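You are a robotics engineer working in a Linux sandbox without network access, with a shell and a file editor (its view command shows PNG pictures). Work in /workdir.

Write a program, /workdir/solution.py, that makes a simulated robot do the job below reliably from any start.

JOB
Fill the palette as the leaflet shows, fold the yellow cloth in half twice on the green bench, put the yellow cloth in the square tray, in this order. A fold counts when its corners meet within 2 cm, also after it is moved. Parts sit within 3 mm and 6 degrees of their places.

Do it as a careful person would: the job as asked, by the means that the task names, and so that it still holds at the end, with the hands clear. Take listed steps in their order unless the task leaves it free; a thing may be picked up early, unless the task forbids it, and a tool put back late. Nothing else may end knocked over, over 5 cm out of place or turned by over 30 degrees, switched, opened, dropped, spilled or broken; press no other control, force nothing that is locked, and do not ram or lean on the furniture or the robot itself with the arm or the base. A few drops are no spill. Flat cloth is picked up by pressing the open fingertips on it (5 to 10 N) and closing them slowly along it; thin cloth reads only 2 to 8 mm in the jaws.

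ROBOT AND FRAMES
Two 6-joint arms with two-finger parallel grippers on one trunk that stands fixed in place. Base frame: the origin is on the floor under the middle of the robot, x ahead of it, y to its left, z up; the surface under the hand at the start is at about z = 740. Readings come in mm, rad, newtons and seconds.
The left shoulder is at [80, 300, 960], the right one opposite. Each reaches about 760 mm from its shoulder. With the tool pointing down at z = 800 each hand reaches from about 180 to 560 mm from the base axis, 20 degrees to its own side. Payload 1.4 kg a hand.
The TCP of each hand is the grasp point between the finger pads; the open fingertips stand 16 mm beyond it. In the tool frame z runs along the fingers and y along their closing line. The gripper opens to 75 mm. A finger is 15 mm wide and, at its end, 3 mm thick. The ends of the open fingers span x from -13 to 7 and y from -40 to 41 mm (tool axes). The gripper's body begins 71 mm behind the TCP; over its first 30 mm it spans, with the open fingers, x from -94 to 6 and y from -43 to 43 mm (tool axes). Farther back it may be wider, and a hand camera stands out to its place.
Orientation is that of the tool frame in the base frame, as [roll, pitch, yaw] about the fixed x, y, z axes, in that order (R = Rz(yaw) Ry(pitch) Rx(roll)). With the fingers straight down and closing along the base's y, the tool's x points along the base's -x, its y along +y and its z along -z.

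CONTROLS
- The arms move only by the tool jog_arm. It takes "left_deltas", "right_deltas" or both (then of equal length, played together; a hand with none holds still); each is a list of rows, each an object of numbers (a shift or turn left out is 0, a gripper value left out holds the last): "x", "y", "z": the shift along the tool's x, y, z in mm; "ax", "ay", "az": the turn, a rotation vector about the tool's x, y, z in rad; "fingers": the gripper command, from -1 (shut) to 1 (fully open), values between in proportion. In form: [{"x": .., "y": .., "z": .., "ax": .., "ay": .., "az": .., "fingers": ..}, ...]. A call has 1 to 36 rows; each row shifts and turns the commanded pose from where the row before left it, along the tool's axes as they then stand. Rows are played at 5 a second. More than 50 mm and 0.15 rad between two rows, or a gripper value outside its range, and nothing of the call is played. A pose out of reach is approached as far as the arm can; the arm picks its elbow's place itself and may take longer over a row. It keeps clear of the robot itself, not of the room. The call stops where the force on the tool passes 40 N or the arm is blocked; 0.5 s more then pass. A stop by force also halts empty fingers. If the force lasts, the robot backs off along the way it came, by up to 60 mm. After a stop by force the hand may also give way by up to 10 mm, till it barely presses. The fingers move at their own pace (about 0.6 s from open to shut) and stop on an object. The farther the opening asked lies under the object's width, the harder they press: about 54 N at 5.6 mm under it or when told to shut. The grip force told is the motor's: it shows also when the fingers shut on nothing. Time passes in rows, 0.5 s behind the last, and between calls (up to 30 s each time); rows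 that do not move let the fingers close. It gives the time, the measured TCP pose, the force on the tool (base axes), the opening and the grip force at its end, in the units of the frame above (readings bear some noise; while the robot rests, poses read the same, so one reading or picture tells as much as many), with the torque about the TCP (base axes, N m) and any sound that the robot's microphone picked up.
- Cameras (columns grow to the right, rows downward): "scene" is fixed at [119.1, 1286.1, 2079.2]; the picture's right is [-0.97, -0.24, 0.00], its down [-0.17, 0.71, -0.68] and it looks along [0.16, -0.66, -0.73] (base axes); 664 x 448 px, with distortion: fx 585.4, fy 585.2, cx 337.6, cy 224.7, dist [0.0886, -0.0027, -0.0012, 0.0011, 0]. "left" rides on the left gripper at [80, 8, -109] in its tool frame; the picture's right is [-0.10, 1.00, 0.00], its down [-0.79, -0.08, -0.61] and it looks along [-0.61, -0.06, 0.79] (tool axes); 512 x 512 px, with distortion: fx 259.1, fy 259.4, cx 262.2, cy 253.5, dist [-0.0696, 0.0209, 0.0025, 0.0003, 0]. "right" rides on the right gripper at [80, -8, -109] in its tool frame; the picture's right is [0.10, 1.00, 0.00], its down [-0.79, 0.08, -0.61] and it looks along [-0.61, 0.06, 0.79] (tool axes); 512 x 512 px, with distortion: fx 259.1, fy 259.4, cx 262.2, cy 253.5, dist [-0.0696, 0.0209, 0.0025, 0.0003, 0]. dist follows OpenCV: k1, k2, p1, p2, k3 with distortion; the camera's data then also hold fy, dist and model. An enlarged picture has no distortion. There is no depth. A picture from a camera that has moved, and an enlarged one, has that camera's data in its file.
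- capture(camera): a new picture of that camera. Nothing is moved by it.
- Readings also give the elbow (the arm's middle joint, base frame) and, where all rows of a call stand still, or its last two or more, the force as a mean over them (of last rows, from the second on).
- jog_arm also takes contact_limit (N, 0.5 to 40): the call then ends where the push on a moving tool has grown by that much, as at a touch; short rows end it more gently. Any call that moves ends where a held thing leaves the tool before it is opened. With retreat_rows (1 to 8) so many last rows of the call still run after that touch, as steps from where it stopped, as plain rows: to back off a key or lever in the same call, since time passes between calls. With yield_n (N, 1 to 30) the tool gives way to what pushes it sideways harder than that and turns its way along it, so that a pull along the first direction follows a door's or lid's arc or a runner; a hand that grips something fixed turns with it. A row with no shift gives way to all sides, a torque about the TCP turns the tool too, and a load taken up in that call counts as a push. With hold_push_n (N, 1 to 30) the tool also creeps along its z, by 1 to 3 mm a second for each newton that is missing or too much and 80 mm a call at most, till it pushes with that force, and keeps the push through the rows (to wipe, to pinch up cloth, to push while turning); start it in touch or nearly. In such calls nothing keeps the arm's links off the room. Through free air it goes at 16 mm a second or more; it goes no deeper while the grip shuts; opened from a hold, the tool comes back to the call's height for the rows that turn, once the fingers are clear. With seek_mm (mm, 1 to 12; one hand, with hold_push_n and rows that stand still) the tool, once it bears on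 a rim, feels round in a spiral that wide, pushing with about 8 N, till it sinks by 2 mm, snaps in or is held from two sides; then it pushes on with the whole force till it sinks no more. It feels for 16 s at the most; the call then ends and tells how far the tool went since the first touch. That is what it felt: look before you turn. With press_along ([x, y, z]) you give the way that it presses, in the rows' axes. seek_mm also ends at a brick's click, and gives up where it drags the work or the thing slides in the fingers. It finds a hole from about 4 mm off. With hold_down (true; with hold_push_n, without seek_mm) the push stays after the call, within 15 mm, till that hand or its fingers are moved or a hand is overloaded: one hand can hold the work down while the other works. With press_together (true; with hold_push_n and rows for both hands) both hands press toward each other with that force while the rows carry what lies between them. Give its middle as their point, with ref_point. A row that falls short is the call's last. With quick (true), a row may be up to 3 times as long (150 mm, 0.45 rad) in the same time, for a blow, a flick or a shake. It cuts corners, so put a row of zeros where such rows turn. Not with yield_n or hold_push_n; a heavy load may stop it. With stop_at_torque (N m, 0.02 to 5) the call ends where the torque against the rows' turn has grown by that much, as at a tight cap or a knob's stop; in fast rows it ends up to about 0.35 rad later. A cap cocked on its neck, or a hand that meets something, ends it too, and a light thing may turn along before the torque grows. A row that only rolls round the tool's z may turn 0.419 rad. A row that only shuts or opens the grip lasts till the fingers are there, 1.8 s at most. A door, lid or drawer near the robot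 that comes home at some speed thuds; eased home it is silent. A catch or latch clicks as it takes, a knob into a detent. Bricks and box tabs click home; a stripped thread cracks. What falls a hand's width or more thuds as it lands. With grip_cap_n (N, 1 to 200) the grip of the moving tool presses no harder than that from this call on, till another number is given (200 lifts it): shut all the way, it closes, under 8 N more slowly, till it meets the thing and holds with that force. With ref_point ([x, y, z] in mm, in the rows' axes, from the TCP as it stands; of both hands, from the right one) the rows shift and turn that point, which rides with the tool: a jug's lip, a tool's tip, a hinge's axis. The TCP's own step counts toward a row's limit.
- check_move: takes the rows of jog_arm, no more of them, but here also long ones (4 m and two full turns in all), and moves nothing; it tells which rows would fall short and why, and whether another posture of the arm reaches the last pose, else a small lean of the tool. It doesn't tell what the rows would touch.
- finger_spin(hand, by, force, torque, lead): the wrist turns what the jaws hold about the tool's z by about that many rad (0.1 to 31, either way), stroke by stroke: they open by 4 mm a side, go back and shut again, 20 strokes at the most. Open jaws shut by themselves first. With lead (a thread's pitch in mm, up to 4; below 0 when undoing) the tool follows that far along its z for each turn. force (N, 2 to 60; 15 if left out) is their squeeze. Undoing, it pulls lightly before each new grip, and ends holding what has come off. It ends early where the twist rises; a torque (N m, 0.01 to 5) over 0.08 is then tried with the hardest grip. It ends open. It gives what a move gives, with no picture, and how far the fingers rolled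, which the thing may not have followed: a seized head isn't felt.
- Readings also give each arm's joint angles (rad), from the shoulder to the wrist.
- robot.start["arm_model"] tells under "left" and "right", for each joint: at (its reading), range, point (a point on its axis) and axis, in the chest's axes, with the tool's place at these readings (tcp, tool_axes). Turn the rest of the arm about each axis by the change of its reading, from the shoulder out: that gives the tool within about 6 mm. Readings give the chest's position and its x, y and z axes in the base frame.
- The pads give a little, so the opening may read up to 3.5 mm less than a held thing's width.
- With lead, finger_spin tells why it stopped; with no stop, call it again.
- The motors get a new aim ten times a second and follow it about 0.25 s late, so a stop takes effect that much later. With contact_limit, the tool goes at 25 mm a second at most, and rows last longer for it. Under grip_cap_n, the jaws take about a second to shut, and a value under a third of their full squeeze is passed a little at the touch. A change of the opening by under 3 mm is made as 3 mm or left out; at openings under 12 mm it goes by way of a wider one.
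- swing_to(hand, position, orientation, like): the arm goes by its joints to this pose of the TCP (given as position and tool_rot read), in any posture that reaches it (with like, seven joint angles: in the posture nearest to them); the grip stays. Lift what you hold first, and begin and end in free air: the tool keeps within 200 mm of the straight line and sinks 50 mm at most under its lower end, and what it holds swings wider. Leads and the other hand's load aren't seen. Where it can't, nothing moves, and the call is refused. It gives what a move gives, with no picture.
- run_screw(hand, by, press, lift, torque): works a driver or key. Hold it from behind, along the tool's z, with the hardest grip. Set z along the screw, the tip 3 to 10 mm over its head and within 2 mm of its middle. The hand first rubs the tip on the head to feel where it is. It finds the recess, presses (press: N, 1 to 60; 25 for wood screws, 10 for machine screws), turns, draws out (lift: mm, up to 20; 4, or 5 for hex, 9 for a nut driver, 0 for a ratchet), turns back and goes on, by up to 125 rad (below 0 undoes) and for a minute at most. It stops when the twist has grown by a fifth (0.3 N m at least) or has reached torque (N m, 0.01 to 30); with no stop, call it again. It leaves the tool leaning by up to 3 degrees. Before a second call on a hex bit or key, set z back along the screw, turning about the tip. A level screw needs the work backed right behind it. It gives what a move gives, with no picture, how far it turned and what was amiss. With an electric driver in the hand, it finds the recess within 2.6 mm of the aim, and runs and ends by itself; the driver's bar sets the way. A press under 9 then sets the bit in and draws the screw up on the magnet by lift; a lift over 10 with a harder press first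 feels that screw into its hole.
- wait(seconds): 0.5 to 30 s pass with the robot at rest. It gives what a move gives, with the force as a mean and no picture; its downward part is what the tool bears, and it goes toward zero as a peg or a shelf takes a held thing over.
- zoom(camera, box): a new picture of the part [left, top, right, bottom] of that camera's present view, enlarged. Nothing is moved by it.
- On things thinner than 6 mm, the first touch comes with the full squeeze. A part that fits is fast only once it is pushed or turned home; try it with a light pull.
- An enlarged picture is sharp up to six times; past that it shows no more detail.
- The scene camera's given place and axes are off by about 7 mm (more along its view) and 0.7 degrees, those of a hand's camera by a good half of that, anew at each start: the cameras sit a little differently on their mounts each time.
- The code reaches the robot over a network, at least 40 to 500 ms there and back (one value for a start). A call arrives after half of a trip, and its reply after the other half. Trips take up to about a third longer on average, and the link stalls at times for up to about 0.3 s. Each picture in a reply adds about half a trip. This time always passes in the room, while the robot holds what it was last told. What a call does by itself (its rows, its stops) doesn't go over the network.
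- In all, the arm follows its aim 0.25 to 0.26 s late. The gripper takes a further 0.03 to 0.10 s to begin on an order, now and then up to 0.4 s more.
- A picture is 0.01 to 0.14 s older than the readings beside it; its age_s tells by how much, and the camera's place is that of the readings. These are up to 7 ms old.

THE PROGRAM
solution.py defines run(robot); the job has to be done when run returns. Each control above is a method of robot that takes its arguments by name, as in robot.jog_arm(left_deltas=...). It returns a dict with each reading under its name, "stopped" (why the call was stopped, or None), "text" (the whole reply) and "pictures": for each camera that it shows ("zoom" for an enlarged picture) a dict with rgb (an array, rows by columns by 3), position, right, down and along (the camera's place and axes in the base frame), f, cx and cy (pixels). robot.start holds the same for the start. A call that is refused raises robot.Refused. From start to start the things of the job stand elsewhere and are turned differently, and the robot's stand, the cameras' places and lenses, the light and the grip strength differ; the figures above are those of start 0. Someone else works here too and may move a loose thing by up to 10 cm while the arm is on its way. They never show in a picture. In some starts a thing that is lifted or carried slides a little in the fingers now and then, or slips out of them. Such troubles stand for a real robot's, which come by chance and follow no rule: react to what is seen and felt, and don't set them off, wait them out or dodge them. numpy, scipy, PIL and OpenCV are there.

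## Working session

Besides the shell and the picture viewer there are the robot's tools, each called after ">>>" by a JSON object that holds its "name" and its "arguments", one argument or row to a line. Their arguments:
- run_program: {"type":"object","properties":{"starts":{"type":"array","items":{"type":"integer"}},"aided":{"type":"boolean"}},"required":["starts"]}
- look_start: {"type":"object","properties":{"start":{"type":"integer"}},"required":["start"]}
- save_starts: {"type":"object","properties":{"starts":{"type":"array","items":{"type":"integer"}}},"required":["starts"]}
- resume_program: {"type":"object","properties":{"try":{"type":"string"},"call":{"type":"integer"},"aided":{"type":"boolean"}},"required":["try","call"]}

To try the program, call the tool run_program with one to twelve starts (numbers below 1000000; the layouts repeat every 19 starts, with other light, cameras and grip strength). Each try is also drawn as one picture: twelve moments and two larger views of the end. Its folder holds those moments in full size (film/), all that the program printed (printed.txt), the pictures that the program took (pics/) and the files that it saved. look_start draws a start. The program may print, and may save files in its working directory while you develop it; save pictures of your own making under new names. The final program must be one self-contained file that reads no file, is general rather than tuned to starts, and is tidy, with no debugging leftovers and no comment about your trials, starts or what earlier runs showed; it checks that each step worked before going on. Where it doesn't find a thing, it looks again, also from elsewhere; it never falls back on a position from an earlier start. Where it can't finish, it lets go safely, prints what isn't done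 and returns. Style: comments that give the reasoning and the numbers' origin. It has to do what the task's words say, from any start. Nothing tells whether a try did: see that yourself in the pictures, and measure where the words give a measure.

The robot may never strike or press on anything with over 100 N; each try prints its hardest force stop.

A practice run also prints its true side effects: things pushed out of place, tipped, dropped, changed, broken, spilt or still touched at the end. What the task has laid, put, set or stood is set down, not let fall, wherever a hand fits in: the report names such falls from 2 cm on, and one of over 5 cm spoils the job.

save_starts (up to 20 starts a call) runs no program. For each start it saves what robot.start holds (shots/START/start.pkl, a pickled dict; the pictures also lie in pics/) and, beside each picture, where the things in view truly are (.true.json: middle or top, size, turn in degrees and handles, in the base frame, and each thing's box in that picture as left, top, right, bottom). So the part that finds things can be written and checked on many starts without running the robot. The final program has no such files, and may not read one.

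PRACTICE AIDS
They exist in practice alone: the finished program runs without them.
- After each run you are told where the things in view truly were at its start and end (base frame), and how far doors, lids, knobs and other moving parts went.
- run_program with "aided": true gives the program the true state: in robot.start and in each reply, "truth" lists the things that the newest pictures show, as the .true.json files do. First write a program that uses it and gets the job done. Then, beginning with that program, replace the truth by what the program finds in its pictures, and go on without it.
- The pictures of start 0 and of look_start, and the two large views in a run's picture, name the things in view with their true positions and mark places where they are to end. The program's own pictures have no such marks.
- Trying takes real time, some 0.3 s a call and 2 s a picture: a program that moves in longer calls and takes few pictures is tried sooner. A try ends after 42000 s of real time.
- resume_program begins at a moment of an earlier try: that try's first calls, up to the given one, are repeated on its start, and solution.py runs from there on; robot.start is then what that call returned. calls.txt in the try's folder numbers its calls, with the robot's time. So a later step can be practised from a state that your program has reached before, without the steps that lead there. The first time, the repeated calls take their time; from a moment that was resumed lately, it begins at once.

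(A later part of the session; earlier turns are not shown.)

```bash
cd /workdir && cat src/30_calib.py; cat runs/064_start200/notes.txt | head -30; cat runs/064_start210/notes.txt | head
```

```text
# ------------------------------------------------------------------ the palette, and the calibration on it

# The palette's frame lies in the middle of its top, with x toward the mixing dishes. Its
# measures were taken from enlarged pictures; a well has 0.8 mm of play on each side of a pan.
PALETTE_HALF, PALETTE_TOP = (100.0, 60.0), BENCH + 16
WELL_HALF, WELL_DEPTH = (13.8, 19.8), 8.0
WELLS = np.array([[x, y, 0.0] for y in (32, -32) for x in (-77, -43, -9, 25)])
PAN = np.array([26.0, 38.0, 18.0])
CORNERS = np.array([[-1, -1], [1, -1], [1, 1], [-1, 1]], float)
PALETTE_CORNERS = np.column_stack([CORNERS * PALETTE_HALF, np.zeros(4)])


def box_points(size):
    """Corners of a box whose frame lies in the middle of its top."""
    return np.array([[*(corner * size[:2] / 2), z] for corner in CORNERS for z in (0, -size[2])])


def match_shape(image, grid, shape, reach, yaws):
    """Where a turned template fits a map best: its score and pose. shape(x, y) gives its weights."""
    span = np.arange(-np.ceil(reach / grid.cell), np.ceil(reach / grid.cell) + 1) * grid.cell
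    X, Y = np.meshgrid(span, span)
    best = (-np.inf, None)
    for yaw in yaws:
        weights = shape(X * np.cos(yaw) + Y * np.sin(yaw), Y * np.cos(yaw) - X * np.sin(yaw)).astype(np.float32)
        score = cv2.filter2D(image.astype(np.float32), -1, weights, borderType=cv2.BORDER_CONSTANT)
        row, column = np.unravel_index(score.argmax(), score.shape)
        if score[row, column] > best[0]:
            best = (score[row, column], pose(at_height(grid.place([column, row]), 0), rot_z(yaw)))
    return best


def within(x, y, half, middle=(0, 0)):
    return (abs(x - middle[0]) < half[0]) & (abs(y - middle[1]) < half[1])


def fit_palette(view, guess, filled=(), hidden=None, rough=False):
    """The palette's pose in the camera's frame from its edges, or None; `filled` wells hold a pan.

    A `rough` fit also finds the camera's tilt and height; otherwise these are trusted.
    """
    T = inverse(view.pose) @ guess
    scale = view.focal[0] / norm(T[:3, 3])  # pixels a mm
    # Blue tells the china best from both the green bench and the dark wells.
    image, usable = blur(view.colour[..., 2], 0.7), view.clear_of_hand()
    if hidden is not None:
        usable &= ~hidden
    for index in filled:
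        usable &= ~view.silhouette(apply(T, box_points(PAN * [1, 1, 0.55]) + WELLS[index] + UP * 10), 2 * scale)
    outline, outward = rectangle_edges((0, 0), PALETTE_HALF, 0, 5)
    parts = [(outline, -outward)] + [rectangle_edges(well, WELL_HALF, 0, 3) for i, well in enumerate(WELLS) if i not in filled]
    points, normals = (np.vstack(part) for part in zip(*parts))
    last = max(2.5, 1.2 * scale)
    prior = [8, 8, 8, 3 * DEG, 3 * DEG, 8 * DEG] if rough else [4, 4, 1.5, 0.2 * DEG, 0.2 * DEG, 3 * DEG]
    T, found = fit_edges(view, image, T, points, normals, np.geomspace((10 if rough else 5) * scale + 1, last, 5), 12, usable, prior)
    pixels = view.pixels(apply(T, points))
    open_points = view.inside(pixels) & (sample(usable, pixels) > 0.99)
    return T if found.sum() >= max(25, 0.75 * open_points.sum()) else None


def search_palette(view, filled=(), near=None):
    """The palette's pose in the camera's frame, or None; searched anywhere or `near` a pose."""
    def shape(x, y):
        body = within(x, y, PALETTE_HALF)
        wells = [within(x, y, WELL_HALF, well) for well in WELLS]
        china = body & ~np.any(wells, axis=0)
        dark = np.any([within(x, y, np.add(PALETTE_HALF, 10)) & ~body] + [w for i, w in enumerate(wells) if i not in filled], axis=0)
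        return china / china.sum() - dark / dark.sum()

    if near is None:
        grid, yaws = Grid((100, -300), (800, 800), 3.0), np.arange(0, 360, 4) * DEG
    else:
        grid, yaws = Grid(near[:2, 3] - 250, near[:2, 3] + 250, 3.0), heading(near[:3, 0]) + np.arange(-42, 43, 3) * DEG
    # In blue the china is about twice as bright as the bench and the wells, whatever the light.
    blue, clear = blur(view.colour[..., 2], 0.8), view.clear_of_hand()
    contrast = np.log(np.clip(blue / np.median(blue[clear]), 0.7, 2.5)) * clear
    score, guess = match_shape(view.from_above(contrast, grid, PALETTE_TOP), grid, shape, 132, yaws)
    return fit_palette(view, shifted(guess, UP * PALETTE_TOP), filled, rough=True) if score > 0.15 else None


def fingertips(views):
    """Rays (camera frame, at depth 1) to the open fingertips, with the side they are on.

    In the median of pictures from many poses the dark fingers stand before an even ground.
    """
    view, rays, fine = views[0], [], 4
    bright = np.median([each.colour.max(2) for each in views], axis=0).astype(np.float32)
    for side in (-1, 1):
        tip = apply(inverse(view.arm.given_mount), TIP + [0, side * (JAW / 2 + 1), 0])
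        half = 22  # pixels; the camera may sit up to 10 mm off
        left, top = view.pixels(tip).round().astype(int) - half
        window = cv2.resize(bright[top:top + 3 * half, left:left + 2 * half], None, fx=fine, fy=fine, interpolation=cv2.INTER_CUBIC)
        dark, light = np.percentile(window[-half * fine:], 15), np.percentile(window[:half * fine], 30)
        labels, _ = ndimage.label(window < (dark + light) / 2)
        rows, columns = np.nonzero(labels == np.bincount(labels[-1], minlength=2)[1:].argmax() + 1)
        if light > 1.3 * dark and rows.size and rows.min() > 0:
            end = np.array([columns[rows <= rows.min() + fine].mean() + 0.5, rows.min()]) / fine - 0.5
            rays.append((side, view.local_rays(end + [left, top])))
    return rays


TIP = np.array([5.5, 0, 16.0])  # the corner of a fingertip that ends its outline in the hand's camera


def hand_is_clear(arm, T, floor, margin=0.08, opening=JAW):
    """Whether the arm reaches T with all of the hand above `floor` and clear of the robot's chest plate."""
    hand = hand_points(opening)
    x, _, z = apply(T, hand).T
    # The plate reaches to x = 130. Below z = 850 the robot keeps its hands, as it reads them, beyond x = 159.
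    if z.min() < floor or np.any((z < 1100) & (x < 140)) or arm.slack(T) < margin:
        return False
    return not np.any((z < 862) & (apply(arm.read_of(T), hand)[:, 0] < 162))


def camera_on(arm, R, target, distance, ray=(0.0, -0.42)):
    """The TCP pose, turned as R, whose camera has `target` at that distance along a ray (x, y at depth 1)."""
    return pose(target - R @ apply(arm.mount, unit([*ray, 1]) * distance), R)


def calibration_poses(arm, palette, count):
    """Poses that see all the palette and, together, tell most about the arm's errors."""
    rng = np.random.default_rng(0)
    errors, candidates = arm.errors, []
    toward_palette = heading(palette[:3, 3] - arm.base)
    for _ in range(25000):  # the right hand gets only one in a thousand of these views of a palette far to the left
        R = hand_down(toward_palette + rng.uniform(-1.7, 1.7), rng.uniform(0, 0.9), rng.uniform(-np.pi, np.pi))
        T = camera_on(arm, R, palette[:3, 3], rng.uniform(220, 430), (rng.uniform(-0.5, 0.5), rng.uniform(-0.6, -0.35)))
        if not hand_is_clear(arm, T, BENCH + 100, 0.15):
            continue
        seen = apply(inverse(T @ arm.mount) @ palette, PALETTE_CORNERS)
        rays = seen[:, :2] / seen[:, 2:]
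        steep = unit(apply(T, arm.mount[:3, 3]) - palette[:3, 3])[2] > 0.58
        if steep and np.abs(rays).max() < 0.92 and rays[:, 1].max() < -0.16 and apply(T, hand_points(JAW))[:, 0].max() < palette[0, 3] + 300:
            read = arm.forward(arm.motors_for(T))
            seen_as = inverse(arm.true_of(read) @ arm.mount) @ palette
            slopes = []
            for change in np.diag(ERROR_SPREAD) * 0.01:
                arm.set_errors(errors + change)
                slopes.append(sighting_miss(arm, read, palette, seen_as) / 0.01)
            arm.set_errors(errors)
            slopes += [sighting_miss(arm, read, moved_palette(palette, change), seen_as) / 0.01
                       for change in np.diag(PALETTE_SPREAD) * 0.01]
            candidates.append((T, np.array(slopes) @ np.array(slopes).T))
            if len(candidates) == 120:
                break
    known, chosen = np.eye(len(ERROR_SPREAD) + len(PALETTE_SPREAD)), []
    for _ in range(min(count, len(candidates))):
        T, gain = candidates.pop(int(np.argmax([np.linalg.slogdet(known + gain)[1] for _, gain in candidates])))
        known += gain
        chosen.append(T)
    # Steep views come first: they are the ones that can be read while the camera's tilt is still unknown.
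    return sorted(chosen, key=lambda T: unit(palette[:3, 3] - apply(T, arm.mount[:3, 3]))[2])


PALETTE_SPREAD = np.array([30.0, 30.0, 1.0, 10 * DEG])


def moved_palette(palette, change):
    return pose(palette[:3, 3] + change[:3], rot_z(change[3]) @ palette[:3, :3])


def sighting_miss(arm, read, palette, seen_as):
    """How badly the model explains a sighting, in units of the joints' play (0.7 mm, 0.25 degrees)."""
    expected = inverse(arm.true_of(read) @ arm.mount) @ palette
    return np.r_[(expected[:3, 3] - seen_as[:3, 3]) / 0.7, rot_vector(expected[:3, :3].T @ seen_as[:3, :3]) / (0.25 * DEG)]


def lying_flat(T, z):
    return pose(at_height(T[:3, 3], z), rot_z(heading(T[:3, 0])))


def adjust(arms, sightings, tips):
    """Fits the arms' errors and the palette's pose to all sightings (view, palette in its frame)."""
    first = lying_flat(sightings[0][0].pose @ sightings[0][1], PALETTE_TOP)
    size = len(ERROR_SPREAD)

    def misses(x):
        palette = moved_palette(first, x[-4:] * PALETTE_SPREAD)
        parts = []
        for index, arm in enumerate(arms):
            arm.set_errors(USUAL_ERRORS + x[index * size:(index + 1) * size] * ERROR_SPREAD)
            for side, ray in tips.get(arm, []):
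                tip = apply(inverse(arm.mount), TIP + [0, side * (JAW / 2 + 1), 0])
                parts.append((tip - ray * tip[2])[:2] / 0.25)
        parts += [sighting_miss(view.arm, view.read, palette, seen_as) for view, seen_as in sightings]
        # Large misses count less, so that one wrong sighting can't bend the fit.
        data = np.concatenate(parts)
        return np.r_[data / (1 + (data / 3) ** 2) ** 0.25, x]

    x = least_squares(misses, np.zeros(size * len(arms) + 4), method="lm", xtol=1e-4, ftol=1e-5).x
    misses(x)
    return moved_palette(first, x[-4:] * PALETTE_SPREAD)


def parked(arm):
    """A pose out to the arm's own side, where it is in no picture's and no move's way."""
    return pose([230, arm.side * 520, 1000], hand_down(arm.side * 0.6))


def first_sighting(rig):
    """Looks down on the bench from one place after another, till the palette shows."""
    for place in ([310, 330, 1000], [380, 200, 990], [380, 460, 990], [240, 330, 1020], [330, 60, 960]):
        rig.move(rig.left, pose(place, hand_down(0)))
        view = rig.look(rig.left)
        seen_as = search_palette(view)
        if seen_as is not None:
            return view, seen_as
    raise GiveUp("the palette is nowhere to be seen")


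def balance_white(arm, sightings):
    """Takes a camera's colour cast out, with the china between the rows of wells as the known white."""
    spine = np.array([[x, 0, 0] for x in range(-90, 40, 5)], float)
    colours = np.vstack([np.column_stack([sample(view.rgb[..., c], view.pixels(apply(seen_as, spine))) for c in range(3)])
                         for view, seen_as in sightings if view.arm is arm])
    colours = colours[colours.max(1) <= max(245, np.percentile(colours.max(1), 20))]
    arm.white_balance = np.median(colours[:, 1:2] / colours, axis=0).astype(np.float32)


def calibrate(rig):
    """Learns the true poses of both hands and their cameras from pictures of the palette; gives its pose."""
    for _ in range(3):
        rig.move(rig.right, parked(rig.right))
        sightings, views, tips = [first_sighting(rig)], [], {}
        palette = adjust(rig.arms, sightings, tips)
        for arm in rig.arms:
            for T in calibration_poses(arm, palette, 7):
                rig.play({arm: [T]})
                views.append(rig.look(arm))
                seen_as = search_palette(views[-1], near=palette)
                if seen_as is not None:
                    sightings.append((views[-1], seen_as))
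                    palette = adjust(rig.arms, sightings, tips)
            tips[arm] = fingertips([view for view in views if view.arm is arm])
            rig.move(arm, parked(arm))
        # The early pictures were read with the errors unknown; now they are read again.
        sightings = [(view, fit_palette(view, palette, rough=True)) for view in views]
        sightings = [(view, seen_as) for view, seen_as in sightings if seen_as is not None]
        if min(sum(view.arm is arm for view, _ in sightings) for arm in rig.arms) >= 5:
            palette = adjust(rig.arms, sightings, tips)
            # Misses of twice the joints' play mean that the palette was moved meanwhile.
            if np.std([sighting_miss(view.arm, view.read, palette, seen_as) for view, seen_as in sightings]) < 2:
                for arm in rig.arms:
                    balance_white(arm, sightings)
                return palette
    raise GiveUp("the pictures of the palette don't agree")
tray [ 334. -153.  745.] 0.08 true [333.0, -149.0, 755.0] -85.0 log 21
room [449.  65. 740.] end -402
  call 76 jog_arm stopped in row 9 (left hand): the force on the tool passed its limit at 64 N (the readings are from after the stop); the commanded pose is now the measured one [('stopped in row 9 (left hand)', 'the force on the tool passed its limit at 64 N (the readings are from after the stop); the commanded pose is now the measured one')]cat: runs/064_start200/notes.txt: No such file or directory
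```

```bash
cd /workdir && for s in 200 201 202 203 204 205 206 207 208 209 210 211; do cp runs/064_start$s/cal.pkl cal/$s.pkl; done; grep -H "TROUBLE" runs/064_start*/notes.txt | cut -c1-260; echo; grep -v "^     \|^    " runs/064_start206/notes.txt | cut -c1-210 | head -150
```

```text
runs/064_start201/notes.txt:TROUBLE a pose is out of reach [('advance', 2629), ('stack_gap', 2413), ('iron', 1000), ('move', 320), ('move_both', 315), ('play', 284)]
runs/064_start201/notes.txt:TROUBLE a pose is out of reach [('advance', 2629), ('stack_gap', 2413), ('iron', 1000), ('move', 320), ('move_both', 315), ('play', 284)]
runs/064_start201/notes.txt:TROUBLE a pose is out of reach [('advance', 2629), ('stack_gap', 2413), ('iron', 1000), ('move', 320), ('move_both', 315), ('play', 284)]
runs/064_start206/notes.txt:TROUBLE the cloth isn't where it was [('advance', 2654), ('g', 2758), ('spread', 2251), ('<genexpr>', 2251), ('take', 2141), ('catch', 2107)]
runs/064_start206/notes.txt:TROUBLE the cloth isn't where it was [('advance', 2654), ('g', 2758), ('spread', 2251), ('<genexpr>', 2251), ('take', 2141), ('catch', 2107)]
runs/064_start208/notes.txt:TROUBLE a pose is out of reach [('advance', 2629), ('stack_gap', 2413), ('iron', 1000), ('move', 320), ('move_both', 315), ('play', 284)]
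runs/064_start208/notes.txt:TROUBLE a pose is out of reach [('advance', 2629), ('stack_gap', 2413), ('iron', 1000), ('move', 320), ('move_both', 315), ('play', 284)]
runs/064_start208/notes.txt:TROUBLE a pose is out of reach [('advance', 2629), ('stack_gap', 2413), ('iron', 1000), ('move', 320), ('move_both', 315), ('play', 284)]

tray [ 412. -237.  745.] -0.05 true [412.0, -235.0, 755.0] -93.0 log 21
room [449.  42. 740.] end -450
cleared 2
palette 340 [362. 336. 756.] true [362.0, 336.0, 748.0] -92.0 0
tray [ 412. -237.  745.] -0.05 true [412.0, -235.0, 755.0] -93.0 log 27
room [449.  43. 740.] end -450
slide to [ 381. -296.  745.] 0.0
tray [ 385. -294.  745.] 0.0 true [386.0, -293.0, 755.0] -90.0 log 33
SEEN [[358, 8, 741], [421, -82, 741], [465, -92, 741], [516, 102, 744]] d [ 45 110 146 184 201 207] 0.23 802.0
  area 0.24 True [152.9 232.1 152.9 232.1] call 136 log 37 t 220.2 real 241
TAKE [('left', False, 0.9, 3, 5), ('right', False, 1.4, 2, 5)]
  sight left False [515.  105.1 740. ] [-19.6  -5.5   0. ] true [-1.  -2.1  8. ] log 37
  pinch left slid [ 5.3 -5.9  5.1] w 3.5 3.5 lean 0.49 yaw -111 held [12.3  1.1 13.7]
  sight right False [460.9 -90.1 740. ] [ 4.  -1.6  0. ] true [ 5.1 -1.9  1. ] log 38
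  pinch right slid [ 0.4  1.  -0.8] w 2.1 2.1 lean 0.28 yaw 86 held [12.6  0.6 12.5]
  hang [[392, 148, 789], [357, -61, 777], [348, -75, 1055], [350, 156, 1050]] d [212 231 264 278 349 350] 0.11 1071.0
  half 107 154 [17, 14]
  hang [[383, 146, 789], [366, -59, 777], [349, -75, 1055], [350, 156, 1050]] d [206 231 263 279 347 348] 0.11 1071.0
  half 107 168 [17, 14]
  laid [[339, 132, 741], [298, -62, 741], [574, -70, 777], [577, 157, 771]] d [198 227 241 278 312 356] 0.56 792.0
SEEN [[339, 132, 741], [298, -62, 741], [611, -64, 744], [613, 141, 741]] d [198 205 274 313 335 375] 0.63 774.0
  area 0.66 True [237.  333.3 237.  333.3] call 180 log 43 t 290.1 real 495
TAKE [('left', True, 1.5, 0, 2), ('right', True, 1.5, 1, 1)]
  sight left True [340.2 133.3 740. ] [-1.  -5.5  0. ] true [-1.2 -1.3  1. ] log 43
  pinch left slid [11.7 -6.8  6.8] w 3.1 3.1 lean 0.35 yaw -111 held [ 24.2 -36.4  16. ]
  sight right True [297.8 -61.4 740. ] [-9.8  6.7  0. ] true [-9.8  7.4  1. ] log 44
  pinch right slid [18.4 16.8  2.6] w 2.1 2.1 lean 0.56 yaw 76 held [21.2  4.1  0.9]
  hang [[529, 53, 986], [539, -56, 1048], [554, 4, 774], [544, 140, 773]] d [126 136 219 231 281 338] 0.1 1074.0
  half 81 128 [27, 31]
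  hang [[532, 52, 984], [539, -57, 1048], [550, -7, 776], [555, 139, 770]] d [127 146 217 232 277 341] 0.1 1070.0
  half 82 168 [27, 31]
  laid [[288, 60, 741], [282, -58, 778], [531, -4, 741], [512, 127, 742]] d [124 132 234 251 257 297] 0.49 796.0
SEEN [[287, 59, 741], [286, -55, 741], [531, -5, 741], [512, 127, 742]] d [114 133 235 250 252 290] 0.5 780.0
  area 0.52 True [214.3 274.4 214.3 274.4] call 235 log 53 t 369.6 real 739
TAKE [('left', True, 1.5, 3, 61), ('right', True, 1.5, 2, 3)]
  sight left True [514.7 187.6 740. ] [-3.  -5.6  0. ] true [ -2.7 -60.6   2. ] log 53
  pinch left slid [ 5.2 -3.9  8. ] w 2.4 2.4 lean 0.28 yaw -85 held [-27.7   4.6  20.6]
  sight right True [534.   -3.6 740. ] [-3.6 -6.8  0. ] true [-2.  -7.4  2. ] log 54
  pinch right slid [ 9.4 14.7  1.3] w 2.4 2.4 lean 0.63 yaw 106 held [13.5 12.9 -3.6]
  hang [[373, 170, 751], [345, -82, 768], [332, -72, 1059], [354, 107, 1056]] d [180 254 291 312 345 394] 0.09 1065.0
  half 96 127 [29, 31]
  hang [[377, 175, 753], [345, -83, 768], [331, -73, 1060], [354, 107, 1058]] d [181 260 293 313 347 397] 0.1 1066.0
  half 96 168 [29, 31]
  laid [[291, 161, 746], [303, -89, 741], [558, -68, 778], [577, 107, 776]] d [176 250 259 293 339 353] 0.73 785.0
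SEEN [[291, 161, 746], [303, -89, 741], [609, -69, 754], [593, 106, 741]] d [176 250 307 307 349 393] 0.8 757.0
  area 0.84 True [265.  322.4 265.  322.4] call 278 log 59 t 445.6 real 971
TAKE [('left', True, 1.5, 0, 18), ('right', True, 1.5, 1, 1)]
  sight left True [286.5 177.3 740. ] [ 0.6 -6.4  0. ] true [  4.5 -16.3   6. ] log 59
  pinch left slid [10.6 -0.7  5.7] w 3.5 3.5 lean 0.21 yaw -89 held [ 9.4 -0.4 17. ]
  sight right True [302.6 -88.5 740. ] [-2.8  1.5  0. ] true [-2.6  1.5  1. ] log 60
  pinch right slid [12.4  7.1  1.2] w 2.4 2.4 lean 0.21 yaw 93 held [25.3  4.   8.3]
  hang [[547, 161, 1044], [540, -87, 1048], [599, -91, 775], [528, 151, 758]] d [248 253 279 287 372 375] 0.14 1062.0
  half 114 129 [26, 31]
  hang [[548, 162, 1050], [541, -87, 1047], [565, -86, 771], [535, 160, 763]] d [248 249 277 287 374 376] 0.09 1066.0
  half 114 168 [26, 31]
  laid [[284, 160, 770], [283, -87, 776], [557, -95, 752], [531, 133, 741]] d [230 247 250 275 333 374] 0.74 789.0
SEEN [[261, 162, 751], [248, -86, 741], [557, -95, 752], [531, 133, 741]] d [230 249 272 309 358 392] 0.83 764.0
  area 0.87 True [270.7 318.4 270.7 318.4] call 330 log 69 t 525.9 real 1156
TAKE [('left', True, 1.3, 3, 44), ('right', True, 1.3, 2, 12)]
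  sight left True [570.6 152.3 740. ] [-4.3 -5.5  0. ] true [-39.6 -19.3   1. ] log 69
  pinch left slid [ 6.  -1.3  3.3] w 2.8 2.8 lean 0.21 yaw -100 held [  4.8 -11.1  19.6]
  sight right True [559.  -93.6 740. ] [9.5 7.  0. ] true [11.   6.6  9. ] log 70
  pinch right slid [10.1  9.6  0.4] w 2.1 2.1 lean 0.42 yaw 85 held [17.8 -3.1 -3.3]
  hang [[320, 193, 769], [351, -80, 772], [348, -70, 1065], [385, 158, 1034]] d [233 275 275 293 356 397] 0.1 1068.0
  half 95 129 [25, 31]
  hang [[325, 188, 767], [353, -82, 773], [348, -71, 1066], [385, 158, 1035]] d [234 272 276 293 357 396] 0.1 1069.0
  half 96 168 [25, 31]
  laid [[307, 183, 749], [307, -81, 741], [578, -69, 787], [567, 152, 741]] d [226 262 264 275 349 372] 0.75 790.0
SEEN [[307, 183, 749], [307, -81, 741], [616, -72, 750], [558, 161, 741]] d [240 252 264 309 349 401] 0.83 771.0
  area 0.89 True [282.4 318.1 282.4 318.1] call 372 log 75 t 600.8 real 1331
TAKE [('left', False, 0.4, 0, 13), ('right', True, 1.5, 1, 1)]
  sight left False [310.3 191.5 740. ] [ 0.3 -3.6  0. ] true [-3.3 -8.5  9. ] log 75
  pinch left slid [6.9 5.3 2.7] w 10.8 10.8 lean 0.0 yaw -46 held [ 8.9 -4.  13.8]
  sight right True [306.6 -80.  740. ] [-4.8 19.8  0. ] true [-3.6 19.   1. ] log 76
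  pinch right slid [14.6 11.8  1.8] w 2.1 2.1 lean 0.35 yaw 92 held [20.   6.1  1.2]
  hang [[551, 173, 1039], [535, -78, 1053], [549, -91, 780], [566, 178, 811]] d [229 252 271 274 354 370] 0.12 1070.0
  half 116 154 [14, 31]
  hang [[552, 174, 1036], [536, -80, 1055], [530, -96, 781], [564, 170, 807]] d [229 255 269 275 353 372] 0.1 1068.0
  half 117 168 [14, 31]
  laid [[289, 171, 758], [281, -81, 784], [514, -95, 749], [467, 145, 741]] d [181 236 245 253 296 349] 0.64 796.0
SEEN [[254, 177, 741], [233, -81, 740], [514, -95, 749], [467, 145, 741]] d [215 245 259 281 325 376] 0.76 771.0
  area 0.79 True [285.4 285.6 285.4 285.6] call 424 log 85 t 678.8 real 1538
TAKE [('left', False, 0.9, 0, 3), ('right', False, 0.3, 1, 115)]
  sight left False [252.3 174.7 740. ] [ 0.4 -3.5  0. ] true [1.7 2.3 1. ] log 85
  pinch left slid [-2.3 -3.9  3.5] w 4.2 4.2 lean 0.0 yaw -41 held [16.1  0.8 19.9]
  sight right False [346.6 -99.9 740. ] None true [-121.6   31.9  -14. ] log 86
TROUBLE the cloth isn't where it was [('advance', 2654), ('g', 2758), ('spread', 2251), ('<genexpr>', 2251), ('take', 2141), ('catch', 2107)]
SEEN [[256, 175, 741], [225, -67, 725], [514, -95, 749], [466, 146, 741]] d [212 245 246 291 322 374] 0.75 771.0
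  area 0.79 True [285.6 292.9 285.6 292.9] call 454 log 91 t 726.8 real 1639
TAKE [('left', False, 1.0, 0, 6), ('right', True, 1.2, 1, 15)]
  sight left False [250.1 173.  740. ] [-0.7 -6.   0. ] true [5.9 2.  1. ] log 91
  pinch left slid [1.3 0.  2.7] w 5.2 5.2 lean 0.07 yaw -39 held [17.3  2.7 17.8]
  sight right True [224.9 -65.4 740. ] [-2.3  2.5  0. ] true [ -0.9   6.4 -24. ] log 92
  pinch right slid [ 8.3 11.9  2.8] w 2.1 2.1 lean 0.35 yaw 66 held [12.7 27.4 16.3]
  hang [[552, 168, 1046], [529, -65, 1028], [583, -86, 799], [587, 135, 837]] d [214 224 235 236 283 356] 0.13 1076.0
  half 108 154 [14, 31]
  hang [[553, 170, 1046], [530, -66, 1022], [569, -77, 791], [599, 145, 839]] d [214 229 235 238 288 355] 0.11 1077.0
  half 110 168 [14, 31]
  laid [[293, 169, 766], [261, -65, 766], [517, -82, 746], [458, 147, 743]] d [168 236 236 257 290 337] 0.56 805.0
SEEN [[275, 174, 741], [242, -42, 741], [517, -82, 746], [459, 147, 743]] d [186 219 236 278 288 352] 0.63 777.0
  area 0.67 True [284.7 271.8 284.7 271.8] call 505 log 101 t 805.6 real 1861
TAKE [('left', False, 0.2, 3, 27), ('right', True, 1.5, 2, 6)]
  sight left False [455.2 173.2 740. ] [ 0.5 -1.3  0. ] true [  3.8 -26.2   3. ] log 101
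  pinch left slid [  9.2 -14.1   3.2] w 8.8 8.0 lean 0.0 yaw 27 held [ 6.3 -4.4 21.6]
  sight right True [518.1 -81.1 740. ] [-5.2 -2.4  0. ] true [-4.1 -3.9  9. ] log 102
  pinch right slid [-1.8 -1.  -1.2] w 2.4 2.4 lean 0.0 yaw 90 held [21.5 -0.9  1.7]
  hang [[391, 197, 872], [330, 20, 778], [347, -90, 1059], [341, 173, 1033]] d [170 209 264 298 302 345] 0.11 1081.0
  half 117 154 [16, 24]
  hang [[391, 192, 872], [329, 19, 779], [347, -92, 1059], [341, 173, 1033]] d [170 206 266 297 302 343] 0.11 1081.0
  half 118 168 [16, 24]
  laid [[503, 159, 743], [332, 9, 742], [574, -86, 781], [562, 174, 754]] d [ 62 227 258 262 263 283] 0.54 803.0
SEEN [[502, 159, 743], [331, 9, 742], [603, -83, 741], [584, 160, 741]] d [ 82 227 244 262 287 295] 0.61 778.0
  area 0.65 True [281.9 284.5 281.9 284.5] call 548 log 107 t 879.0 real 2100
TAKE [('left', True, 1.5, 1, 2), ('right', False, 0.9, 2, 1)]
  sight right False [603.3 -82.2 740. ] [-4.1 -3.   0. ] true [-0.3 -0.8  1. ] log 107
  pinch right slid [22.9 15.9  0.8] w 0.0 0.0 lean 0.63 yaw 69 held [  3.2 -34.7  17.6]
  sight right False [599.2 -85.2 740. ] [34.   5.8  0. ] true [37.8  5.2  5. ] log 108
  pinch right slid [25.9 19.9  0.3] w 1.8 1.8 lean 0.68 yaw 69 held [-1.2 -1.  12.8]
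  sight left True [331.    9.2 740. ] None true [ 47.  -42.2   2. ] log 109
TROUBLE the cloth isn't where it was [('advance', 2654), ('g', 2758), ('spread', 2251), ('<genexpr>', 2251), ('take', 2141), ('catch', 2107)]
SEEN [[505, 158, 743], [378, -32, 742], [655, -72, 752], [583, 160, 741]] d [ 78 229 243 275 280 281] 0.65 779.0
  area 0.68 True [281.3 289.1 281.3 289.1] call 590 log 114 t 954.2 real 2274
TAKE [('left', False, 0.3, 3, 54), ('right', False, 0.4, 2, 49)]
  sight left False [636.8 154.4 740. ] [-15.7  26.8   0. ] true [-53.8   5.6   1. ] log 114
  pinch left slid [12.4 -5.1  5. ] w 2.1 2.1 lean 0.49 yaw -64 held [ 16.5 -16.4  12.3]
  sight right False [608.2 -65.  740. ] [-42.3  -0.4   0. ] true [70.8 15.  14. ] log 115
  pinch right slid [ 1.7  2.9 -0.6] w 0.0 0.0 lean 0.49 yaw 79 held [ -23.8 -106.8   15.1]
  sight right False [565.8 -65.4 740. ] [-48.2   6.3   0. ] true [114.2  15.4  14. ] log 116
  pinch right slid [ 2.5  3.8 -0.1] w 0.0 0.0 lean 0.21 yaw 79 held [ 29.5 107.7   8.6]
  sight right False [517.7 -59.1 740. ] [-24.6   7.8   0. ] true [-121.7   19.1    2. ] log 117
  pinch right slid [ 5.4  3.4 -0.7] w 2.4 2.4 lean 0.14 yaw 79 held [36.3 66.1  8.5]
  hang [[319, 108, 851], [339, -130, 980], [354, -10, 912], [361, 195, 1018]] d [137 139 193 231 271 328] 0.16 1067.0
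  half 147 154 [12, 21]
  hang [[318, 93, 858], [338, -141, 980], [351, -21, 920], [360, 189, 1018]] d [134 135 191 232 265 333] 0.16 1069.0
  half 151 168 [12, 21]
  laid [[431, 109, 755], [547, -140, 742], [507, -27, 744], [573, 188, 741]] d [120 156 163 225 275 329] 0.37 795.0
SEEN [[429, 106, 755], [545, -145, 743], [504, -30, 746], [567, 188, 741]] d [122 156 161 227 277 334] 0.47 774.0
  area 0.51 True [341. 224. 341. 224.] call 660 log 122 t 1065.4 real 2608
TAKE [('left', False, 1.5, 3, 71), ('right', False, 0.5, 0, 16)]
  sight left False [606.7 247.1 740. ] [-14.1 -38.4   0. ] true [-39.7 -59.1   1. ] log 122
  pinch left slid [ 19.9 -10.    4.2] w 2.8 2.8 lean 0.63 yaw -68 held [ -9.2 -12.1  29.9]
  sight right False [430.6 110.3 740. ] [1.5 5.7 0. ] true [-1.6 -7.3 16. ] log 123
  pinch right slid [17.4 11.7  2. ] w 2.8 2.8 lean 0.56 yaw -6 held [ 4.8  1.7 -1.6]
  hang [[536, -61, 1066], [514, -72, 804], [564, 165, 783], [562, 151, 1017]] d [219 234 243 263 312 363] 0.13 1072.0
  half 95 154 [19, 25]
  hang [[538, -62, 1071], [498, -57, 809], [555, 156, 783], [562, 151, 1018]] d [221 222 235 265 302 362] 0.12 1078.0
  half 97 168 [19, 25]
  laid [[288, -58, 790], [431, -57, 744], [491, 182, 754], [302, 163, 754]] d [150 190 224 247 255 316] 0.49 795.0
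SEEN [[253, -40, 752], [431, -57, 744], [491, 182, 754], [299, 166, 753]] d [179 193 211 247 259 325] 0.54 785.0
  area 0.56 True [238.1 300.6 238.1 300.6] call 716 log 132 t 1152.9 real 2879
```

```bash
cd /workdir && awk '$1>=205 && $1<=232' runs/064_start206/trace.txt | cut -c1-150; awk '$1>=255 && $1<=270' runs/064_start206/trace.txt | cut -c1-150; cat exp/show.py; cat exp/showtag.py
```

```text
205 round1 330.5 [346.6, 97.5, 762.4] [301.7, -32.1, 762.5] 3.1 2.1 1.5 -0.5 [[317.0, 132.0, 741.0], [296.0, -49.0, 746.0], [588.0, -62.0, 744.0], [60
206 round1 331.9 [339.8, 100.8, 817.4] [299.3, -35.7, 823.6] 3.1 2.1 0.3 -0.8 [[290.0, 107.0, 741.0], [292.0, -52.0, 807.0], [564.0, -67.0, 745.0], [5
207 round1 335.7 [541.0, 120.9, 1067.3] [540.9, -39.3, 1066.7] 3.1 2.1 -2.2 -2.7 [[528.0, 56.0, 978.0], [540.0, -54.0, 1049.0], [581.0, 2.0, 773.0], [
208 round1 337.1 [544.4, 125.6, 1070.0] [540.7, -43.2, 1067.2] 3.1 2.1 -2.0 1.1 [[529.0, 53.0, 986.0], [539.0, -56.0, 1048.0], [554.0, 4.0, 774.0], [5
209 round1 338.1 [544.8, 126.6, 1067.7] [540.4, -44.3, 1067.5] 3.1 2.1 -0.5 1.5 [[532.0, 52.0, 984.0], [539.0, -57.0, 1048.0], [550.0, -7.0, 776.0], [
210 round1 339.4 [586.9, 122.4, 1061.9] [583.8, -40.0, 1064.4] 3.1 2.1 2.3 -3.5 [[580.0, 60.0, 973.0], [584.0, -53.0, 1046.0], [638.0, -8.0, 775.0], [
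211 round1 340.7 [587.7, 124.2, 1061.8] [583.8, -40.1, 1064.9] 3.1 2.1 0.7 0.0 [[580.0, 60.0, 972.0], [584.0, -53.0, 1046.0], [596.0, -10.0, 772.0], [
212 round1 342.9 [318.3, 118.3, 822.3] [312.9, -40.8, 825.5] 3.1 2.1 -0.6 0.8 [[306.0, 68.0, 741.0], [309.0, -59.0, 808.0], [531.0, -5.0, 741.0], [511
213 round1 344.1 [291.7, 120.5, 791.5] [284.7, -40.3, 795.1] 3.1 2.1 0.3 1.2 [[288.0, 60.0, 741.0], [282.0, -58.0, 778.0], [531.0, -4.0, 741.0], [512.
214 round1 345.5 [287.2, 124.1, 789.5] [281.1, -44.2, 792.2] 30.1 30.1 0.3 -0.1 [[288.0, 60.0, 741.0], [287.0, -54.0, 741.0], [531.0, -4.0, 741.0], [5
215 round1 346.9 [286.1, 124.4, 836.8] [277.0, -47.2, 835.2] 30.1 30.1 -1.2 -1.0 [[287.0, 59.0, 741.0], [286.0, -55.0, 741.0], [531.0, -5.0, 741.0], [
216 look 347.8 [288.0, 124.8, 855.2] [278.1, -45.3, 856.7] 30.1 30.1 -0.7 -1.4 [[287.0, 59.0, 741.0], [286.0, -55.0, 741.0], [531.0, -5.0, 741.0], [51
217 look 349.6 [288.4, 195.0, 885.4] [282.6, -196.3, 887.0] 30.1 30.1 0.0 -0.3 [[287.0, 59.0, 741.0], [286.0, -55.0, 741.0], [531.0, -5.0, 741.0], [51
218 look 353.2 [344.9, 191.2, 1014.9] [343.8, -107.7, 1018.2] 74.5 74.9 0.6 -0.4 [[287.0, 59.0, 741.0], [286.0, -55.0, 741.0], [531.0, -5.0, 741.0], [
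219 look 354.5 [344.9, 191.0, 1014.8] [343.9, -107.1, 1018.4] 74.5 74.9 -0.2 -0.3 [[287.0, 59.0, 741.0], [286.0, -55.0, 741.0], [531.0, -5.0, 741.0], 
220 look 355.8 [344.9, 191.0, 1014.8] [343.9, -107.1, 1018.5] 74.5 74.9 0.6 -0.3 [[287.0, 59.0, 741.0], [286.0, -55.0, 741.0], [531.0, -5.0, 741.0], [
223 look 358.2 [456.7, 192.9, 1015.2] [456.9, -107.0, 1018.8] 74.5 74.9 -2.3 -1.6 [[287.0, 59.0, 741.0], [286.0, -55.0, 741.0], [531.0, -5.0, 741.0], 
224 look 359.5 [456.7, 192.6, 1015.5] [456.8, -106.9, 1019.1] 74.5 74.9 -0.9 0.4 [[287.0, 59.0, 741.0], [286.0, -55.0, 741.0], [531.0, -5.0, 741.0], [
227 look 362.9 [287.8, 219.5, 1013.1] [285.5, -76.7, 1015.8] 74.5 74.9 -0.3 -2.0 [[287.0, 59.0, 741.0], [286.0, -55.0, 741.0], [531.0, -5.0, 741.0], [
228 look 364.2 [287.8, 219.6, 1013.0] [284.7, -76.3, 1016.0] 74.5 74.9 0.2 -0.2 [[287.0, 59.0, 741.0], [286.0, -55.0, 741.0], [531.0, -5.0, 741.0], [5
229 look 365.7 [287.7, 219.6, 1013.0] [284.7, -76.3, 1016.0] 74.5 74.9 0.4 -0.7 [[287.0, 59.0, 741.0], [286.0, -55.0, 741.0], [531.0, -5.0, 741.0], [5
232 look 368.2 [399.9, 221.2, 1012.3] [398.1, -75.2, 1018.6] 74.5 74.9 1.2 -1.5 [[287.0, 59.0, 741.0], [286.0, -55.0, 741.0], [531.0, -5.0, 741.0], [5
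255 round2 413.5 [508.6, 151.7, 763.7] [525.0, 16.6, 760.8] 2.4 2.4 2.8 8.0 [[287.0, 59.0, 741.0], [283.0, -53.0, 741.0], [516.0, -1.0, 748.0], [514.0
256 round2 414.9 [508.6, 151.7, 763.7] [525.1, 15.4, 762.6] 2.4 2.4 3.3 2.6 [[287.0, 59.0, 741.0], [283.0, -53.0, 741.0], [515.0, -1.0, 750.0], [514.0
257 round2 416.4 [503.6, 153.3, 812.2] [521.6, 9.4, 811.6] 2.4 2.4 -0.2 -0.4 [[287.0, 59.0, 741.0], [279.0, -52.0, 741.0], [519.0, -12.0, 788.0], [508
258 round2 421.5 [348.5, 123.6, 1067.2] [346.8, -39.8, 1069.5] 2.4 2.4 -2.5 -3.1 [[388.0, 145.0, 749.0], [323.0, -70.0, 766.0], [333.0, -56.0, 1056.0]
259 round2 422.5 [348.8, 135.4, 1069.9] [346.5, -51.3, 1070.3] 2.4 2.4 -2.6 0.8 [[379.0, 194.0, 756.0], [340.0, -75.0, 765.0], [332.0, -66.0, 1058.0],
260 round2 423.5 [350.3, 138.5, 1068.6] [347.1, -57.6, 1072.6] 2.4 2.4 1.5 1.2 [[373.0, 170.0, 751.0], [345.0, -82.0, 768.0], [332.0, -72.0, 1059.0], 
261 round2 424.5 [350.1, 138.6, 1069.6] [346.6, -59.1, 1073.0] 2.4 2.4 1.0 1.0 [[377.0, 175.0, 753.0], [345.0, -83.0, 768.0], [331.0, -73.0, 1060.0], 
262 round2 425.9 [266.3, 134.7, 1065.7] [261.1, -55.3, 1069.6] 2.4 2.4 1.2 0.3 [[255.0, 174.0, 747.0], [212.0, -84.0, 770.0], [248.0, -71.0, 1057.0], 
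263 round2 427.2 [266.1, 135.0, 1065.0] [261.3, -55.4, 1069.5] 2.4 2.4 0.9 0.6 [[296.0, 176.0, 749.0], [253.0, -86.0, 765.0], [248.0, -72.0, 1057.0], 
264 round2 428.8 [544.8, 139.2, 813.9] [541.3, -58.2, 811.1] 2.4 2.4 -0.2 -1.0 [[289.0, 160.0, 745.0], [304.0, -90.0, 741.0], [525.0, -70.0, 797.0], [
265 round2 430.2 [574.4, 138.4, 790.6] [572.5, -57.8, 792.0] 2.4 2.4 -0.5 0.3 [[291.0, 161.0, 746.0], [303.0, -89.0, 741.0], [558.0, -68.0, 778.0], [5
266 round2 431.6 [575.8, 139.3, 791.1] [573.1, -61.0, 790.6] 30.4 30.4 0.0 0.9 [[291.0, 161.0, 746.0], [303.0, -89.0, 741.0], [609.0, -69.0, 754.0], [
267 round2 433.0 [575.4, 140.5, 835.9] [571.3, -60.0, 831.8] 30.4 30.4 0.0 -0.3 [[291.0, 161.0, 746.0], [303.0, -89.0, 741.0], [609.0, -69.0, 754.0], 
268 look 434.0 [574.6, 140.3, 857.0] [571.9, -60.5, 856.8] 30.4 30.4 -0.4 -1.6 [[291.0, 161.0, 746.0], [303.0, -89.0, 741.0], [609.0, -69.0, 754.0], [
269 look 435.6 [575.9, 196.0, 884.1] [572.4, -199.8, 889.9] 30.4 30.4 -1.0 0.8 [[291.0, 161.0, 746.0], [303.0, -89.0, 741.0], [609.0, -69.0, 754.0], [
270 look 439.3 [345.6, 191.3, 1014.1] [343.6, -104.3, 1019.5] 74.9 74.5 0.0 1.7 [[291.0, 161.0, 746.0], [303.0, -89.0, 741.0], [609.0, -69.0, 754.0], 
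import sys,glob,pickle
sys.path.insert(0,'/workdir/exp'); from sheet import sheet
# show.py RUNNO "ids" cols size [starts]
ims=[];tags=[]
for r in sorted(glob.glob(f'/workdir/runs/{int(sys.argv[1]):03d}_*')):
    if len(sys.argv)>5 and r.split('start')[-1] not in sys.argv[5].split(','): continue
    L=pickle.load(open(r+'/log.pkl','rb')); n=len(L)
    for i in eval(sys.argv[2]):
        if -n<=i<n: ims.append(L[i]['pic']['rgb'][:,:,::-1]); tags.append(f"s{r.split('start')[-1]} {i%n} {L[i]['cam'][0]} {L[i]['tag']}")
sheet(ims,int(sys.argv[3]),int(sys.argv[4]),tags=tags)
import sys,glob,pickle
sys.path.insert(0,'/workdir/exp'); from sheet import sheet
# showtag.py RUNNO "tag:slice,..." cols size starts
ims=[];tags=[]
for s in sys.argv[5].split(','):
    L=pickle.load(open(f'/workdir/runs/{int(sys.argv[1]):03d}_start{s}/log.pkl','rb'))
    for part in sys.argv[2].split(';'):
        tag,ids=part.split('=')
        have=[i for i,l in enumerate(L) if l['tag']==tag]
        for k in eval(ids):
            if -len(have)<=k<len(have): i=have[k]; ims.append(L[i]['pic']['rgb'][:,:,::-1]); tags.append(f"s{s} {i} {L[i]['cam'][0]} {tag}")
sheet(ims,int(sys.argv[3]),int(sys.argv[4]),tags=tags)
```

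```bash
cd /workdir && python3 exp/show.py 64 "[39,40,41,42,43,44,49,50,51,52,55,56,57,58,65,66,67,68,71,74]" 5 380 206
```

```text
(no output)
```

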